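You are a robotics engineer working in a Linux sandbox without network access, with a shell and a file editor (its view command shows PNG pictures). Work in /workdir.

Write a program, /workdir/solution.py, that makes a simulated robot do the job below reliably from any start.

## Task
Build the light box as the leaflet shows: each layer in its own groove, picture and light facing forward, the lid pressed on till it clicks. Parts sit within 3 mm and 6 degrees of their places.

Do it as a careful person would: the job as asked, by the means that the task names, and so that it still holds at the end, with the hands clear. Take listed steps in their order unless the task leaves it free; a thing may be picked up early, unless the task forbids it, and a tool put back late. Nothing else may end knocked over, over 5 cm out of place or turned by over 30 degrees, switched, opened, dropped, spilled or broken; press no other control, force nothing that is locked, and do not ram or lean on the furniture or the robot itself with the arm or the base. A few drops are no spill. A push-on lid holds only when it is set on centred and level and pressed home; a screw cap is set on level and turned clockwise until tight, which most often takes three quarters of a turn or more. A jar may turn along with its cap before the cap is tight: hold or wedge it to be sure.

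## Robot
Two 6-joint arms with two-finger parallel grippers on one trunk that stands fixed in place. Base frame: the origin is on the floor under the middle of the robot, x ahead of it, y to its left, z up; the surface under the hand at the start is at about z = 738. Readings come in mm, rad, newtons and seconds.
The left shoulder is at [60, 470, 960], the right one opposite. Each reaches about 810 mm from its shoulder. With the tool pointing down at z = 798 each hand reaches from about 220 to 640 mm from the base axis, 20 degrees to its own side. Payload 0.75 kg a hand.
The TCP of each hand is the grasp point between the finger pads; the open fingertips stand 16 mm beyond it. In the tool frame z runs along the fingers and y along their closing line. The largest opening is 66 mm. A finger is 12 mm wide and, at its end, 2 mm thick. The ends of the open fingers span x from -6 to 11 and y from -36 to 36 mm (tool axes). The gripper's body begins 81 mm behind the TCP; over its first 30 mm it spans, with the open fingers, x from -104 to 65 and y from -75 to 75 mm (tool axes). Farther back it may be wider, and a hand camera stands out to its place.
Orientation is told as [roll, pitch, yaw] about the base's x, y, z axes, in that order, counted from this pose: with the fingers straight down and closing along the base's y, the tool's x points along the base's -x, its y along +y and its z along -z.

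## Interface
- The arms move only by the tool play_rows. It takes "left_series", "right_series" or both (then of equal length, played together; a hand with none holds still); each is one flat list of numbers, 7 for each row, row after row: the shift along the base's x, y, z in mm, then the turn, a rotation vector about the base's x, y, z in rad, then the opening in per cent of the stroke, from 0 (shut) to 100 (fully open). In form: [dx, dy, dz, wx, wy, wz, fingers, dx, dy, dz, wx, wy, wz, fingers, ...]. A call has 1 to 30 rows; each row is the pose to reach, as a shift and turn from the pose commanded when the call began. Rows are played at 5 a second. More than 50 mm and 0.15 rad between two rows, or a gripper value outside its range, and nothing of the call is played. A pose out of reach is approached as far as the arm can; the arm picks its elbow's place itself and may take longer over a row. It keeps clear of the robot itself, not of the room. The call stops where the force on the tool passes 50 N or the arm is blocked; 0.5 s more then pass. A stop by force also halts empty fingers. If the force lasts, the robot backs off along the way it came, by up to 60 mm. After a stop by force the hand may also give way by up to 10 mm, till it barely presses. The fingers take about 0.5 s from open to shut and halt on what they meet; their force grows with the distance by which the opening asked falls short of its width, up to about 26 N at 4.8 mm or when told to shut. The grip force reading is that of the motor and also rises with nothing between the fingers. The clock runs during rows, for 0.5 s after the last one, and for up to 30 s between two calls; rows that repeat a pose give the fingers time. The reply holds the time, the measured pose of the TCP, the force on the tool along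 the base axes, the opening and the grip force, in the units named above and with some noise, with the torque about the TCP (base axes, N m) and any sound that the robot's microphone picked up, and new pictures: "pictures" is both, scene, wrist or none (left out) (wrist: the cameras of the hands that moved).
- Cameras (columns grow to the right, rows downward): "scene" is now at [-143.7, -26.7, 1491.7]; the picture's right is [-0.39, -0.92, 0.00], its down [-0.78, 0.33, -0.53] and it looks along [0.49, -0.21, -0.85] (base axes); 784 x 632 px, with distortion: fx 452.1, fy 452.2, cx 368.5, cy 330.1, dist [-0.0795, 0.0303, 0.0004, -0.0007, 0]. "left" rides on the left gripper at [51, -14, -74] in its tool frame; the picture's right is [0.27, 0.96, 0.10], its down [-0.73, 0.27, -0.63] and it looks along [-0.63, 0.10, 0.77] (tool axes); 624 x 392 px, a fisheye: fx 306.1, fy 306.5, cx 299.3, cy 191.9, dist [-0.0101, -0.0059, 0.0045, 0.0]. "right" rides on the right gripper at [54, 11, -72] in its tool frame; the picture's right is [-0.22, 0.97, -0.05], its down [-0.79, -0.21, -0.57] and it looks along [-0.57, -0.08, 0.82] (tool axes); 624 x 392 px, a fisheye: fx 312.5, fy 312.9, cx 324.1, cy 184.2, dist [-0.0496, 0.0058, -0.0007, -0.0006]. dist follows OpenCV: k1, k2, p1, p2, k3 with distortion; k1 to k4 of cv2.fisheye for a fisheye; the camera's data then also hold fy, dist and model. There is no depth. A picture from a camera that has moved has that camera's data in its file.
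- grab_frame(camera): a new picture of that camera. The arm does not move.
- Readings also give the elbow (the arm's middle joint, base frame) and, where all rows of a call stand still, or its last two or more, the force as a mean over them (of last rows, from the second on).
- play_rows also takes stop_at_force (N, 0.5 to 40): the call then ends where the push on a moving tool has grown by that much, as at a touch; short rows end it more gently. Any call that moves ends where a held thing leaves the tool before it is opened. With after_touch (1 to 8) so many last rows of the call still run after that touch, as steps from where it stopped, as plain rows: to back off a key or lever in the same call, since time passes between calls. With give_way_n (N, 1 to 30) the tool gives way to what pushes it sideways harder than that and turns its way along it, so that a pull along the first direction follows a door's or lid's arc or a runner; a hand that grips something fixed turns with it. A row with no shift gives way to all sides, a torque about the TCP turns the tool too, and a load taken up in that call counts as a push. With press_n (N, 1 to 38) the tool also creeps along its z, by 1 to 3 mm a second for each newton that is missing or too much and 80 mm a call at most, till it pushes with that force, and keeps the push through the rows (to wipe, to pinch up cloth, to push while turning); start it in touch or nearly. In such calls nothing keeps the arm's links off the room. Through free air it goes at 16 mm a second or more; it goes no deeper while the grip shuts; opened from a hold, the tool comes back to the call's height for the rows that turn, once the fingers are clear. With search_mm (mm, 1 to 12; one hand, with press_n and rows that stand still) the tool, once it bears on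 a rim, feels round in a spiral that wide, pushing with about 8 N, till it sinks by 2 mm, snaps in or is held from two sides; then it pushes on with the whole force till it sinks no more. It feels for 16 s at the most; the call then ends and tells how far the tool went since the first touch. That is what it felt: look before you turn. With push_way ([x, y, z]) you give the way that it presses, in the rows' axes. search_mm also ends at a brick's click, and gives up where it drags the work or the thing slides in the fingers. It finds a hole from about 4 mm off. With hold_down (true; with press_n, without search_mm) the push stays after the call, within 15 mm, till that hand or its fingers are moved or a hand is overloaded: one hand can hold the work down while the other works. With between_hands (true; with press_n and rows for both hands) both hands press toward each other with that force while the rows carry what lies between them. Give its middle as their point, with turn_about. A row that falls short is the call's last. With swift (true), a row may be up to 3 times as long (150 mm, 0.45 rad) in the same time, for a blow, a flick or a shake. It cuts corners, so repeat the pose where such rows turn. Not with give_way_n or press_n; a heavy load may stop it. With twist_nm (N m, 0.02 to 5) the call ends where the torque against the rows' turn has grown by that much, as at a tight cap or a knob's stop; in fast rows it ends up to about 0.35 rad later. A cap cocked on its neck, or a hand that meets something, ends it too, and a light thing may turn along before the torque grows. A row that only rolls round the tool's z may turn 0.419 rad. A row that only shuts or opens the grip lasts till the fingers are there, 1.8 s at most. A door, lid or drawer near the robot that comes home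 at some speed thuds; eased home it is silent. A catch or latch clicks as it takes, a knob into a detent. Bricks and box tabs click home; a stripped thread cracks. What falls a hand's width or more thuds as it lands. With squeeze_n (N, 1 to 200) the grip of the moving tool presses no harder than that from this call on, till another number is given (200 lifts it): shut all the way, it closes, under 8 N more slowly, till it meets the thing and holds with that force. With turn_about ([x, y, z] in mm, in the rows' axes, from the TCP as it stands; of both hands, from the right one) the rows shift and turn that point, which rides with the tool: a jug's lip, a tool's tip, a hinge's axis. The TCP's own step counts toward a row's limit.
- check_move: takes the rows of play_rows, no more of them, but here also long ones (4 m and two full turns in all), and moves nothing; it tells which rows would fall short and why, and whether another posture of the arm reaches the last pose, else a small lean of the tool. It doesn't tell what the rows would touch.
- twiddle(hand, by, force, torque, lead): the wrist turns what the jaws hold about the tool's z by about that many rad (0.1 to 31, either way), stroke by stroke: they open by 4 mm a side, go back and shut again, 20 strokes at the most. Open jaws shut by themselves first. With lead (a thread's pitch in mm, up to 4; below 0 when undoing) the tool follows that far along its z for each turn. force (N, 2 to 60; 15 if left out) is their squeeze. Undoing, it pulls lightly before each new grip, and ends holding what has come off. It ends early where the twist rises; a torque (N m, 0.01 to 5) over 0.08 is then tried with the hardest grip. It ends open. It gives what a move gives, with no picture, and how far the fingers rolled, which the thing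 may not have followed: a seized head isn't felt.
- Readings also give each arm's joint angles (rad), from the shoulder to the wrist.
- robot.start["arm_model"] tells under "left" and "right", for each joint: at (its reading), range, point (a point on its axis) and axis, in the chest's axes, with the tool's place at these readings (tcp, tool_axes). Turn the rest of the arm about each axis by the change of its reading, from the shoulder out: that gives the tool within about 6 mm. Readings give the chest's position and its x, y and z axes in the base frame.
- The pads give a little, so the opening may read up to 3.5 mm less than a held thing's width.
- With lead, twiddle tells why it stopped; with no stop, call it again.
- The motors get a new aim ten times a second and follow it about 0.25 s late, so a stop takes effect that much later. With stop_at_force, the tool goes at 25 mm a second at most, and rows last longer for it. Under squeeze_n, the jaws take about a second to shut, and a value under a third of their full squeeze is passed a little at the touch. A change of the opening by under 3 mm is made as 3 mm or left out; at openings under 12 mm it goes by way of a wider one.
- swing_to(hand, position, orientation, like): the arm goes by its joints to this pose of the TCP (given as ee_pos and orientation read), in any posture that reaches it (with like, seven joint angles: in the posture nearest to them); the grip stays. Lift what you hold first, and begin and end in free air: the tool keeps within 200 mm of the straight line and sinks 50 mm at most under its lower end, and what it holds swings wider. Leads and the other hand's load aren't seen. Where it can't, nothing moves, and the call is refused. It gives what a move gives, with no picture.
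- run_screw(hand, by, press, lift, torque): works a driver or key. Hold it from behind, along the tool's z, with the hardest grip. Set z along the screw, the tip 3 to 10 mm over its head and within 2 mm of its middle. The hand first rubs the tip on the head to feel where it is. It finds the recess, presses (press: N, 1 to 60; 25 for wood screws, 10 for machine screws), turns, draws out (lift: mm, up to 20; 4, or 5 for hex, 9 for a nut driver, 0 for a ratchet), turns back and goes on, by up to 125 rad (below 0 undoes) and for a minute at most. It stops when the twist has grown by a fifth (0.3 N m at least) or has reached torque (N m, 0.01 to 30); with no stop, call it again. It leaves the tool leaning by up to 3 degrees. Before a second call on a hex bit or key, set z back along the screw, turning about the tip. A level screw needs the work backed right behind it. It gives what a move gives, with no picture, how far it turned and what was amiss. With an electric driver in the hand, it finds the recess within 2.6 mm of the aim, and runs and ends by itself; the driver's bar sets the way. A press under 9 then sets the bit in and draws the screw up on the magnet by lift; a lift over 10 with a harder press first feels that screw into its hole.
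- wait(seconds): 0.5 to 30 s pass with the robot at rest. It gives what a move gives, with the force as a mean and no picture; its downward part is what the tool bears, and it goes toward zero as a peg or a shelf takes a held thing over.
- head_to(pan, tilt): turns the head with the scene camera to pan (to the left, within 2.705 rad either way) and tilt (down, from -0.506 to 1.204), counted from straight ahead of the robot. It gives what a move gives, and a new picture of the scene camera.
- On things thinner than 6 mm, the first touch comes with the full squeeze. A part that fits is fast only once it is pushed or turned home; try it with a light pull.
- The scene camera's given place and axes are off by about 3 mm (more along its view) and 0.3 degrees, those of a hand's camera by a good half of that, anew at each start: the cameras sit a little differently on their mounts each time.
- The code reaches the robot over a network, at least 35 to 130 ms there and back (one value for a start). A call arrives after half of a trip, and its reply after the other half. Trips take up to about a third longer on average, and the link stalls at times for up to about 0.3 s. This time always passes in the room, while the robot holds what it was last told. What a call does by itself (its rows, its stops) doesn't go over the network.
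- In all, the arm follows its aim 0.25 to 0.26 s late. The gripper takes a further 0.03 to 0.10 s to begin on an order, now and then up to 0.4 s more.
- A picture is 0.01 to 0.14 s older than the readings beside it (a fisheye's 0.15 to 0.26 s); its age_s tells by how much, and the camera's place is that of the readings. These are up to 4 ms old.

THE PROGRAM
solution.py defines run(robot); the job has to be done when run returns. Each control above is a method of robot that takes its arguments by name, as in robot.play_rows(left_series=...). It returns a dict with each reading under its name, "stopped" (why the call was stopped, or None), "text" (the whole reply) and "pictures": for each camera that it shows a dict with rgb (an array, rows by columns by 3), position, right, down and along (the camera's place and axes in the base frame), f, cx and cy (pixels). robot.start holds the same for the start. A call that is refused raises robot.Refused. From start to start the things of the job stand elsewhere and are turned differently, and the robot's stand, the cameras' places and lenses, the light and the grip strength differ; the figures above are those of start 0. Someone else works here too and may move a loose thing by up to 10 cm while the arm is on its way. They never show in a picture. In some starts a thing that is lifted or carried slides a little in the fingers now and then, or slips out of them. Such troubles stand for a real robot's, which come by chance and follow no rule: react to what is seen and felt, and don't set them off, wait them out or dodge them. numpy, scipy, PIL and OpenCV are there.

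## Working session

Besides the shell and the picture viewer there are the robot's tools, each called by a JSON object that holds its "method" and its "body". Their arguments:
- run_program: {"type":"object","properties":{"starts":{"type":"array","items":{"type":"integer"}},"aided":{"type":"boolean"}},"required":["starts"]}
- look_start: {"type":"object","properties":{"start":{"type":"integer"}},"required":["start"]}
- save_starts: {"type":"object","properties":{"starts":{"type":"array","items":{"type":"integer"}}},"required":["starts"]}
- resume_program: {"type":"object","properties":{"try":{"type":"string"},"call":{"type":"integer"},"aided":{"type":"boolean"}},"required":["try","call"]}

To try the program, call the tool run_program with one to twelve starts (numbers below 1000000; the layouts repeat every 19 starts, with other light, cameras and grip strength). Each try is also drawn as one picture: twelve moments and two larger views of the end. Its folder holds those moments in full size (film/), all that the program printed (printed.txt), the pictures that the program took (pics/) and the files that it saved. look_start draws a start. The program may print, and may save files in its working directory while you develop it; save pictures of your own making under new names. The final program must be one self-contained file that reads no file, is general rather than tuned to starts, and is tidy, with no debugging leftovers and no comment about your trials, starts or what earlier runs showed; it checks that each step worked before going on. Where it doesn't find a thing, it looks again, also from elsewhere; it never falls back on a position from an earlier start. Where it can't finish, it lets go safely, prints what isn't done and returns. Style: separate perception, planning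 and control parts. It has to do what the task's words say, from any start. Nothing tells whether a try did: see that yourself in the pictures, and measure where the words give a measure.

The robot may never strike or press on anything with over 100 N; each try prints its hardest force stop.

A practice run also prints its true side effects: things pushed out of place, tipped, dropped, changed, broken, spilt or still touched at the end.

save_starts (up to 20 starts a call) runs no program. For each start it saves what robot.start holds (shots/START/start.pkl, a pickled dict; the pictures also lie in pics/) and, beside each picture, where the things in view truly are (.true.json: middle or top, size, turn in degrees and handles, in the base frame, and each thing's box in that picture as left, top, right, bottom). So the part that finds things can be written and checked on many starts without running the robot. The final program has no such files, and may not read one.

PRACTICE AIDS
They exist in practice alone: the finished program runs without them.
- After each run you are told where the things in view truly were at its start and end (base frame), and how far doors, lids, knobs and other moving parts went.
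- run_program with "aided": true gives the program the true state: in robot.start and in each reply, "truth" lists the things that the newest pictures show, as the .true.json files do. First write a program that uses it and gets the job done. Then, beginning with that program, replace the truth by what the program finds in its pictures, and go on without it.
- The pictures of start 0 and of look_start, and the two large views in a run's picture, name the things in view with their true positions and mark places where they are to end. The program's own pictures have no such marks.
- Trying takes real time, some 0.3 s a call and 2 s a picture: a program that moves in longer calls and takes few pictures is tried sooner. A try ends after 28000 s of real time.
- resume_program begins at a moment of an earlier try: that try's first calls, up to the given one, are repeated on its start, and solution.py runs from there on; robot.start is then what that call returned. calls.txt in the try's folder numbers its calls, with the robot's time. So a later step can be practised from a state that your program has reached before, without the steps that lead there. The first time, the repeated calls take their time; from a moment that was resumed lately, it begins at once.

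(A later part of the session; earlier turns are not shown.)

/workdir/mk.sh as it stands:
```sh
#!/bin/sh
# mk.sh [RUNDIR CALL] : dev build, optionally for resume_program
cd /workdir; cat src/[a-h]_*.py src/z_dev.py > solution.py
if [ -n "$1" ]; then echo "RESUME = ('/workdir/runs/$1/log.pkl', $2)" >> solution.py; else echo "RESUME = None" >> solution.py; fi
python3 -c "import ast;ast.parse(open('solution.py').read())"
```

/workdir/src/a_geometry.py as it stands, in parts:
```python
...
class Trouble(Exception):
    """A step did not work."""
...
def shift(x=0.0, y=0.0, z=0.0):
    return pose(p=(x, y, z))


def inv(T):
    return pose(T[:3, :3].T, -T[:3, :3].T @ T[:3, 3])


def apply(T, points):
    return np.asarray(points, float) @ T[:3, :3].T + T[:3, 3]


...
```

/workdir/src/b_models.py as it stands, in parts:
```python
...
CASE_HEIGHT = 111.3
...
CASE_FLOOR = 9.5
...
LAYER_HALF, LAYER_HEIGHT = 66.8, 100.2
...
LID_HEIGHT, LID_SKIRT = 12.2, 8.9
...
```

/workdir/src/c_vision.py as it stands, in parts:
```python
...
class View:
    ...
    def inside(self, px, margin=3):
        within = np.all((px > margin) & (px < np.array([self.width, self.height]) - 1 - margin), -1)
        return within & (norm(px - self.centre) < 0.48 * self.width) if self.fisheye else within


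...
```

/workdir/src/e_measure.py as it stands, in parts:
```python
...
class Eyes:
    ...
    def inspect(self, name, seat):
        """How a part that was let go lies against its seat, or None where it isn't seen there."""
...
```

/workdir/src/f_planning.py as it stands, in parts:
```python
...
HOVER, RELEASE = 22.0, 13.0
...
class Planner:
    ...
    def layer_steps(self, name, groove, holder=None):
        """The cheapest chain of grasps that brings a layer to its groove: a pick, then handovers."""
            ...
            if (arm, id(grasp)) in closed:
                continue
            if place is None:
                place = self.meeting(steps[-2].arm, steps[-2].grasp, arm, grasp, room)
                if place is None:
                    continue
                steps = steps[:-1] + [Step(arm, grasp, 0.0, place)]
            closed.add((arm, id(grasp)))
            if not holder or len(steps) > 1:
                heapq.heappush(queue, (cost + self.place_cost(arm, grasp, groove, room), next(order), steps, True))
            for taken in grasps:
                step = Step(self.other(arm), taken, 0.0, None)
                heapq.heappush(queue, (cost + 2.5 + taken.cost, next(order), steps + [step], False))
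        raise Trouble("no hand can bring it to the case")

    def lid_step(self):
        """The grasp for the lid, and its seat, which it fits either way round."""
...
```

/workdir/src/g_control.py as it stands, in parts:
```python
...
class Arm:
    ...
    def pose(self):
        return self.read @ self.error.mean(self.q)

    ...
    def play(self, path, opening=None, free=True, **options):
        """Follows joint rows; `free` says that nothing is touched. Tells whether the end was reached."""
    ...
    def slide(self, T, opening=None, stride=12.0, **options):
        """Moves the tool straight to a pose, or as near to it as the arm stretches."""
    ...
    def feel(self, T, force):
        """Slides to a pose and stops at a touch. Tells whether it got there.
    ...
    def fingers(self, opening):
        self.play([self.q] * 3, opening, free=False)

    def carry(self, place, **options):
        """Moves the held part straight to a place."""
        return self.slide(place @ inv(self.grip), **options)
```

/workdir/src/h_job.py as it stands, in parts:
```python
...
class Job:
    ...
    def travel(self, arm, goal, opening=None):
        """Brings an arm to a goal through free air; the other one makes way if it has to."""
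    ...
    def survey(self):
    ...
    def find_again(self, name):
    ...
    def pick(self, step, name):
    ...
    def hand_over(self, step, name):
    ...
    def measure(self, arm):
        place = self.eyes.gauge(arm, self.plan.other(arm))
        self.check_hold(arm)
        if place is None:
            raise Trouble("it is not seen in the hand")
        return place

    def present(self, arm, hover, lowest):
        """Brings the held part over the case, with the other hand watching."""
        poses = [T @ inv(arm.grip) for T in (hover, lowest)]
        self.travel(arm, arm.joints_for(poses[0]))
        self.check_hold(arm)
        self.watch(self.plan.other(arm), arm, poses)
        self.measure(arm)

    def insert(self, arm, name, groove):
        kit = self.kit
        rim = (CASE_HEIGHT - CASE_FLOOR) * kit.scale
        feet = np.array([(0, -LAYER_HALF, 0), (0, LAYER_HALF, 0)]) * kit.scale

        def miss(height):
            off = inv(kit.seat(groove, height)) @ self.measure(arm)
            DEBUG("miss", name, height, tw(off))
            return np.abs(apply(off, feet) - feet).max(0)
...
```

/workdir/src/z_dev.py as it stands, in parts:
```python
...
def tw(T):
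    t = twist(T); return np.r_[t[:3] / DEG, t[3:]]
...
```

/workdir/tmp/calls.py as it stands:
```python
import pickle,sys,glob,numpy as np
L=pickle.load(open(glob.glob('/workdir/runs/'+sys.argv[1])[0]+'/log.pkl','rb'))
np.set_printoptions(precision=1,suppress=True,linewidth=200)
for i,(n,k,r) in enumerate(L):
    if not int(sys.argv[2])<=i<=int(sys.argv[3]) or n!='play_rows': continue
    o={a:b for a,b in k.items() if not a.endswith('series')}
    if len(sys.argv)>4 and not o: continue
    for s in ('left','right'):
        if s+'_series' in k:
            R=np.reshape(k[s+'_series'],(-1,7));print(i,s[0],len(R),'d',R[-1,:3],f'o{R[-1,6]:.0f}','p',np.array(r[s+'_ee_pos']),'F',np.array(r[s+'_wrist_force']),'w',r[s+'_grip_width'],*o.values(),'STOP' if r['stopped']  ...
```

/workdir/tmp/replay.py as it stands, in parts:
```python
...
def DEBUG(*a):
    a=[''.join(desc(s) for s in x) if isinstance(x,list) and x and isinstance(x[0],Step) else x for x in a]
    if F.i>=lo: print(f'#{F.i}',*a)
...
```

View /workdir/tmp/a.png

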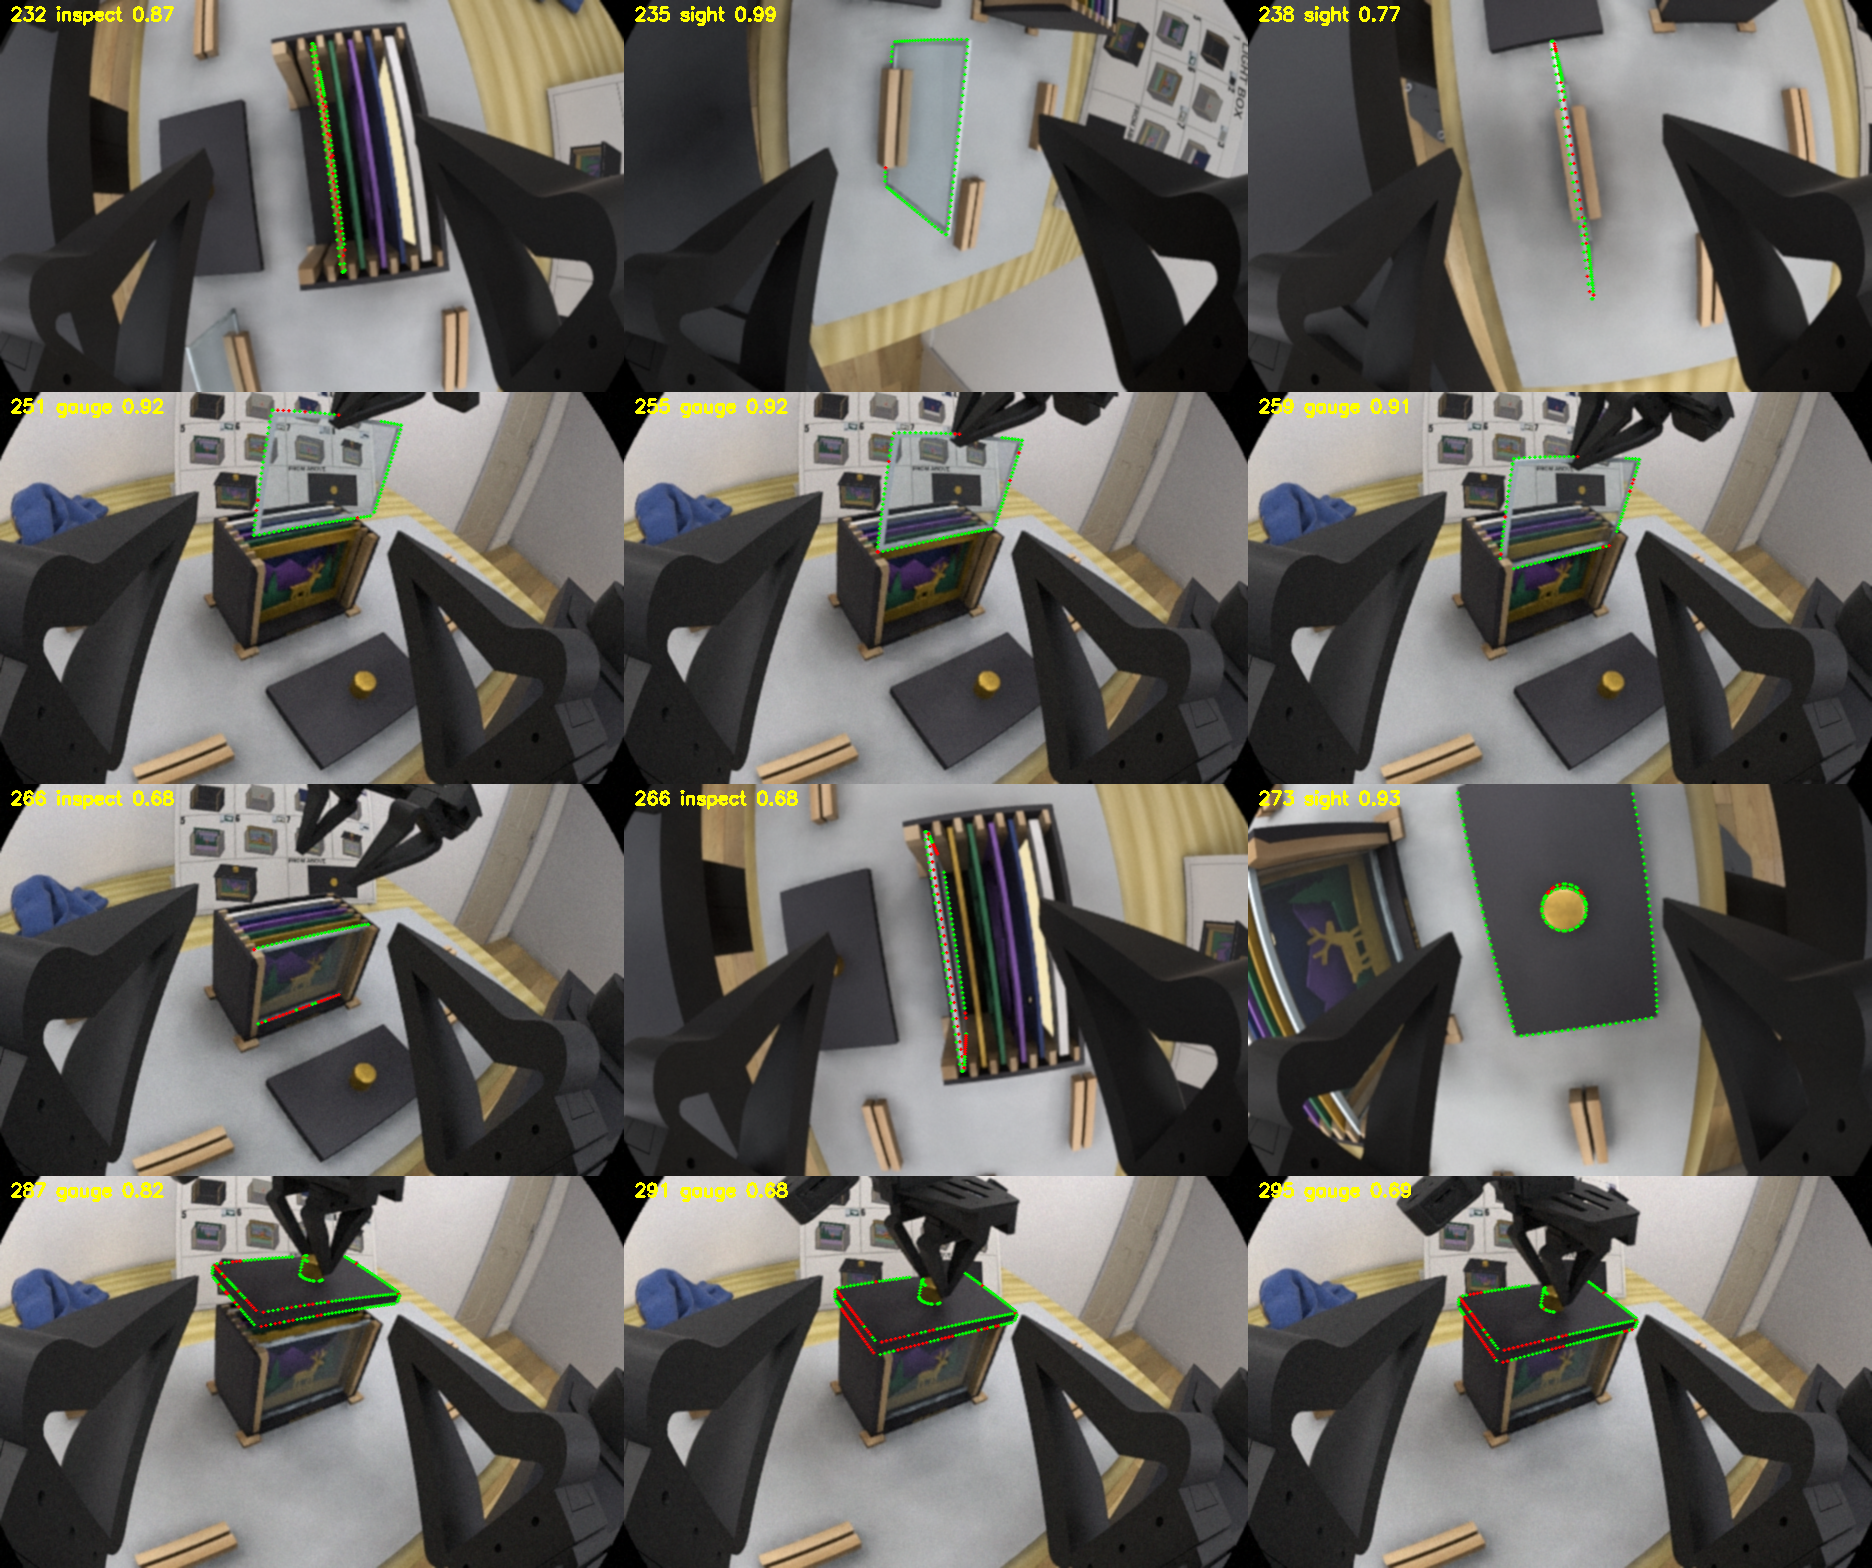

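```bash
cd /workdir && python3 - <<'EOF'
p='src/h_job.py';s=open(p).read()
a=s.index('    def insert(self, arm, name, groove):')
s=s[:a]+'''    def let_go(self, arm, opening):
        arm.fingers(opening)
        arm.held = None
        arm.slide(shift(z=30) @ arm.pose(), free=False)
        arm.slide(shift(z=35) @ arm.pose(), 100)

    def thread(self, arm, groove):
        """Lines the held layer up over its groove and leads it in, until both lower corners are seen to be inside."""
        kit = self.kit
        rim = (CASE_HEIGHT - CASE_FLOOR) * kit.scale
        feet = np.array([(0, -LAYER_HALF, 0), (0, LAYER_HALF, 0)]) * kit.scale

        def miss(height):
            off = inv(kit.seat(groove, height)) @ self.measure(arm)
            DEBUG("miss", round(height), tw(off))
            return np.abs(apply(off, feet) - feet).max(0)

        self.present(arm, kit.seat(groove, rim + HOVER), kit.seat(groove, RELEASE))
        for _ in range(8):
            arm.carry(kit.seat(groove, rim + 6), stride=6)
            if np.any(miss(rim + 6) > (1.8, 2.8, 4.5)):
                arm.carry(kit.seat(groove, rim + 14), stride=6)
                continue
            arm.feel(kit.seat(groove, rim - 16) @ inv(arm.grip), 7)
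            if np.all(miss(rim - 16) < (3, 3.5, 7)):
                return
            arm.slide(shift(z=30) @ arm.pose(), stride=6, free=False)
            self.measure(arm)
        raise Trouble("it does not go into its groove")

    def fit_layer(self, name):
        kit, groove = self.kit, self.order.index(name)
        steps = self.plan.layer_steps(name, groove, self.holder())
        DEBUG("plan", name, steps)
        if not self.holder():
            self.pick(steps[0], name)
        for step in steps[1:]:
            self.hand_over(step, name)
        arm = steps[-1].arm
        self.thread(arm, groove)
        arm.feel(kit.seat(groove, RELEASE) @ inv(arm.grip), 12)
        self.let_go(arm, 20)
        off = self.eyes.inspect(name, kit.seat(groove))
        DEBUG("seated", name, None if off is None else tw(off))
        kit.seated[name] = groove

    def fit_lid(self, name):
        step, seat = self.plan.lid_step()
        DEBUG("plan", "lid", [step])
        self.pick(step, "lid")
        arm = step.arm
        self.present(arm, seat @ shift(z=35), seat)
        skirt = LID_SKIRT * self.kit.scale
        for attempt in range(8):
            arm.carry(seat @ shift(z=skirt + 4), stride=6)
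            DEBUG("lid over", tw(inv(seat) @ self.measure(arm)))
            arm.feel(seat @ shift(z=2) @ inv(arm.grip), 6)
            off = inv(seat) @ self.measure(arm)
            DEBUG("lid down", tw(off), arm.force)
            if off[2, 3] < 6.5:
                break
            arm.slide(shift(z=14) @ arm.pose(), stride=6, free=False)
            self.measure(arm)
        for force in (14, 24, 36):
            arm.play([arm.q] * 10, free=False, press_n=force, push_way=[0, 0, -1])
            snapped = "snap" in arm.text or "click" in arm.text
            DEBUG("pressed", force, arm.force, tw(inv(seat) @ self.measure(arm)))
            if snapped:
                break
        self.let_go(arm, 75)
        off = self.eyes.inspect("lid", seat)
        DEBUG("seated", name, None if off is None else tw(off))
        self.kit.seated[name] = None

    # ---- the whole

    def holder(self):
        return next((arm for arm in self.arms if arm.held), None)

    def fit(self, name):
        """Puts one part in its place; after a mishap it looks round anew and tries again."""
        for attempt in range(4):
            try:
                if not self.holder() and (attempt or name not in self.kit.loose):
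                    self.find_again(name)
                return self.fit_lid(name) if name == "lid" else self.fit_layer(name)
            except (Trouble, self.robot.Refused) as trouble:
                reason = trouble
                DEBUG("TROUBLE", name, trouble)
        raise Trouble("%s: %s" % (name, reason))

    def build(self):
        try:
            self.survey()
            for name in self.order + ["lid"]:
                self.fit(name)
            for arm in self.arms:
                self.travel(arm, arm.home)
            print("The light box is built.")
        except (Trouble, self.robot.Refused) as trouble:
            print("Not done:", ", ".join(name for name in self.order + ["lid"] if name not in self.kit.seated),
                  "(%s)" % trouble)


def run(robot):
    Job(robot).build()
'''
open(p,'w').write(s)
p='src/f_planning.py';s=open(p).read()
s=s.replace('''            if not holder or len(steps) > 1:
                heapq.heappush(queue, (cost + self.place_cost''','''            heapq.heappush(queue, (cost + self.place_cost''')
open(p,'w').write(s)
EOF
python3 tmp/replay.py '009*' 290 299 | grep -v regis; ./mk.sh
```

```text
DIVERGED at 133 grab_frame play_rows
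```

{"method": "run_program", "body": {"starts": [0,13,16,2], "aided": true}}

```text
start 0: the program ran to its end; ended at 610 s after 356 calls; force stops 0; side effects: none; picture: runs/010_start0/film.png
truly, at the start (base frame, mm): fir tree layer middle [327.0, -45.0, 797.0], turned -104.0 degrees; light panel middle [515.0, -53.0, 797.0], turned 81.0 degrees; stag layer middle [452.0, 41.0, 797.0], turned -105.0 degrees; hill layer middle [435.0, -448.0, 797.0], turned -105.0 degrees; clear pane middle [237.0, -397.0, 797.0], turned -105.0 degrees; night sky layer middle [304.0, -532.0, 797.0], turned -105.0 degrees; light box lid middle [278.0, -233.0, 761.0], turned 84.0 degrees; light box case middle [408.0, -254.0, 803.0], turned -105.0 degrees; light box leaflet middle [634.0, -509.0, 875.0], turned -99.0 degrees; grey project board middle [366.0, -243.0, 751.0], turned -105.0 degrees; hand wheel middle [646.0, 620.0, 774.0], turned 167.0 degrees; top plate middle [620.0, 481.0, 760.0], turned -105.0 degrees; press parts board middle [699.0, 523.0, 756.0], turned -105.0 degrees; black thumb nut middle [730.0, 594.0, 754.0], turned -105.0 degrees; pressure block middle [711.0, 394.0, 758.0], turned -63.0 degrees
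truly, at the end (base frame, mm): fir tree layer middle [402.0, -251.0, 807.0], turned -105.0 degrees; stag layer middle [391.0, -249.0, 807.0], turned -104.0 degrees; hill layer middle [413.0, -254.0, 807.0], turned -105.0 degrees; clear pane middle [379.0, -246.0, 807.0], turned -105.0 degrees; light box lid middle [408.0, -253.0, 867.0], turned 76.0 degrees; light box leaflet middle [634.0, -509.0, 875.0], turned -99.0 degrees; light box case middle [408.0, -253.0, 803.0], turned -105.0 degrees
The light box is built.
calls 357 pics 91 real 648 cpu 28

start 13: the program ran to its end; ended at 323 s after 183 calls; force stops 5, the hardest at 50 N; side effects: lb hills is still touched; picture: runs/010_start13/film.png
truly, at the start (base frame, mm): fir tree layer middle [416.0, 181.0, 806.0], turned -80.0 degrees; light panel middle [620.0, 256.0, 806.0], turned 100.0 degrees; stag layer middle [500.0, 316.0, 806.0], turned -80.0 degrees; hill layer middle [692.0, -157.0, 806.0], turned -80.0 degrees; clear pane middle [479.0, -187.0, 806.0], turned -80.0 degrees; night sky layer middle [605.0, -294.0, 806.0], turned -80.0 degrees; light box lid middle [430.0, -4.0, 768.0], turned 77.0 degrees; light box case middle [580.0, 16.0, 812.0], turned -80.0 degrees; grey project board middle [535.0, 9.0, 758.0], turned -80.0 degrees
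truly, at the end (base frame, mm): fir tree layer middle [397.0, 185.0, 806.0], turned -84.0 degrees; light panel middle [583.0, 15.0, 816.0], turned -83.0 degrees; stag layer middle [491.0, 316.0, 806.0], turned -84.0 degrees; hill layer middle [655.0, -167.0, 809.0], turned -84.0 degrees; clear pane middle [438.0, -186.0, 806.0], turned -84.0 degrees; night sky layer middle [569.0, 14.0, 816.0], turned -84.0 degrees; light box lid middle [401.0, 0.0, 768.0], turned 73.0 degrees; light box case middle [552.0, 12.0, 812.0], turned -84.0 degrees; grey project board middle [508.0, 6.0, 758.0], turned -84.0 degrees; light box leaflet middle [893.0, -60.0, 871.0], turned -80.0 degrees; blue t-shirt middle [805.0, 348.0, 776.0], its own corners (two of the hem, then the upper outer ends) [[728.0, 330.0, 746.0], [797.0, 351.0, 746.0], [870.0, 259.0, 745.0], [738.0, 415.0, 745.0]], the middle of its top edge [891.0, 340.0, 749.0], 21% lying open
Not done: hill, fir, stag, pane, lid (hill: the right arm was stopped on its way)
calls 184 pics 40 real 357 cpu 19

start 16: the program ran to its end; ended at 610 s after 395 calls; force stops 0; side effects: none; picture: runs/010_start16/film.png
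truly, at the start (base frame, mm): fir tree layer middle [433.0, 98.0, 791.0], turned -92.0 degrees; light panel middle [640.0, 129.0, 791.0], turned 88.0 degrees; stag layer middle [539.0, 210.0, 791.0], turned -92.0 degrees; hill layer middle [627.0, -276.0, 791.0], turned -92.0 degrees; clear pane middle [417.0, -269.0, 791.0], turned -92.0 degrees; night sky layer middle [518.0, -388.0, 791.0], turned -92.0 degrees; light box lid middle [417.0, -73.0, 755.0], turned -78.0 degrees; light box case middle [555.0, -90.0, 797.0], turned -92.0 degrees; grey project board middle [512.0, -88.0, 745.0], turned -92.0 degrees
truly, at the end (base frame, mm): fir tree layer middle [547.0, -89.0, 801.0], turned -92.0 degrees; stag layer middle [536.0, -88.0, 801.0], turned -92.0 degrees; hill layer middle [559.0, -89.0, 801.0], turned -92.0 degrees; clear pane middle [524.0, -87.0, 801.0], turned -92.0 degrees; light box lid middle [554.0, -89.0, 861.0], turned -92.0 degrees; top plate middle [601.0, 672.0, 754.0], turned -92.0 degrees
The light box is built.
calls 396 pics 96 real 700 cpu 33

start 2: the program ran to its end; ended at 221 s after 121 calls; force stops 4, the hardest at 50 N; side effects: lb hills is still touched; picture: runs/010_start2/film.png
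truly, at the start (base frame, mm): fir tree layer middle [317.0, 219.0, 798.0], turned -78.0 degrees; light panel middle [515.0, 302.0, 798.0], turned 102.0 degrees; stag layer middle [391.0, 355.0, 798.0], turned -78.0 degrees; hill layer middle [601.0, -99.0, 798.0], turned -77.0 degrees; clear pane middle [409.0, -134.0, 798.0], turned -80.0 degrees; night sky layer middle [521.0, -237.0, 798.0], turned -78.0 degrees; light box lid middle [353.0, 49.0, 761.0], turned 112.0 degrees; light box case middle [487.0, 66.0, 804.0], turned -78.0 degrees; grey project board middle [444.0, 57.0, 751.0], turned -78.0 degrees; light box leaflet middle [777.0, -48.0, 872.0], turned -75.0 degrees
truly, at the end (base frame, mm): fir tree layer middle [309.0, 215.0, 798.0], turned -80.0 degrees; light panel middle [503.0, 62.0, 808.0], turned -80.0 degrees; stag layer middle [392.0, 349.0, 798.0], turned -80.0 degrees; hill layer middle [579.0, -113.0, 805.0], turned -80.0 degrees; clear pane middle [360.0, -147.0, 764.0], turned -80.0 degrees; night sky layer middle [490.0, 60.0, 808.0], turned -80.0 degrees; light box lid middle [339.0, 43.0, 761.0], turned 110.0 degrees; light box leaflet middle [777.0, -48.0, 872.0], turned -75.0 degrees; light box case middle [474.0, 56.0, 804.0], turned -80.0 degrees; grey project board middle [430.0, 48.0, 751.0], turned -80.0 degrees; top plate middle [342.0, 814.0, 760.0], turned -78.0 degrees; pressure block middle [429.0, 768.0, 758.0], turned -71.0 degrees; foil roll middle [491.0, 847.0, 771.0], turned -168.0 degrees; press parts board middle [395.0, 890.0, 756.0], turned -78.0 degrees; hand wheel middle [300.0, 956.0, 775.0], turned -168.0 degrees
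Not done: hill, fir, stag, pane, lid (hill: the right arm was stopped on its way)
calls 122 pics 27 real 269 cpu 13
```

```bash
cd /workdir && ls && ls runs | tail -20 && wc -l src/*.py
```

```text
mk.sh
pics
runs
shots
solution.py
src
start0
tmp
002_start0
003_start0
003_start7
004_start0
005_start0
006_start0
007_start5
008_start5
009_start5
010_start0
010_start13
010_start16
010_start2
   187 src/a_geometry.py
    63 src/arm0.py
   205 src/b_models.py
   318 src/c_vision.py
    88 src/d_survey.py
   210 src/e_measure.py
    45 src/exp1.py
   252 src/f_planning.py
   136 src/g_control.py
   266 src/h_job.py
   110 src/kin.py
    17 src/run1.py
    22 src/run2.py
    32 src/run3.py
    48 src/run4.py
    19 src/run5.py
    65 src/vis0.py
    46 src/z_dev.py
  2129 total
```

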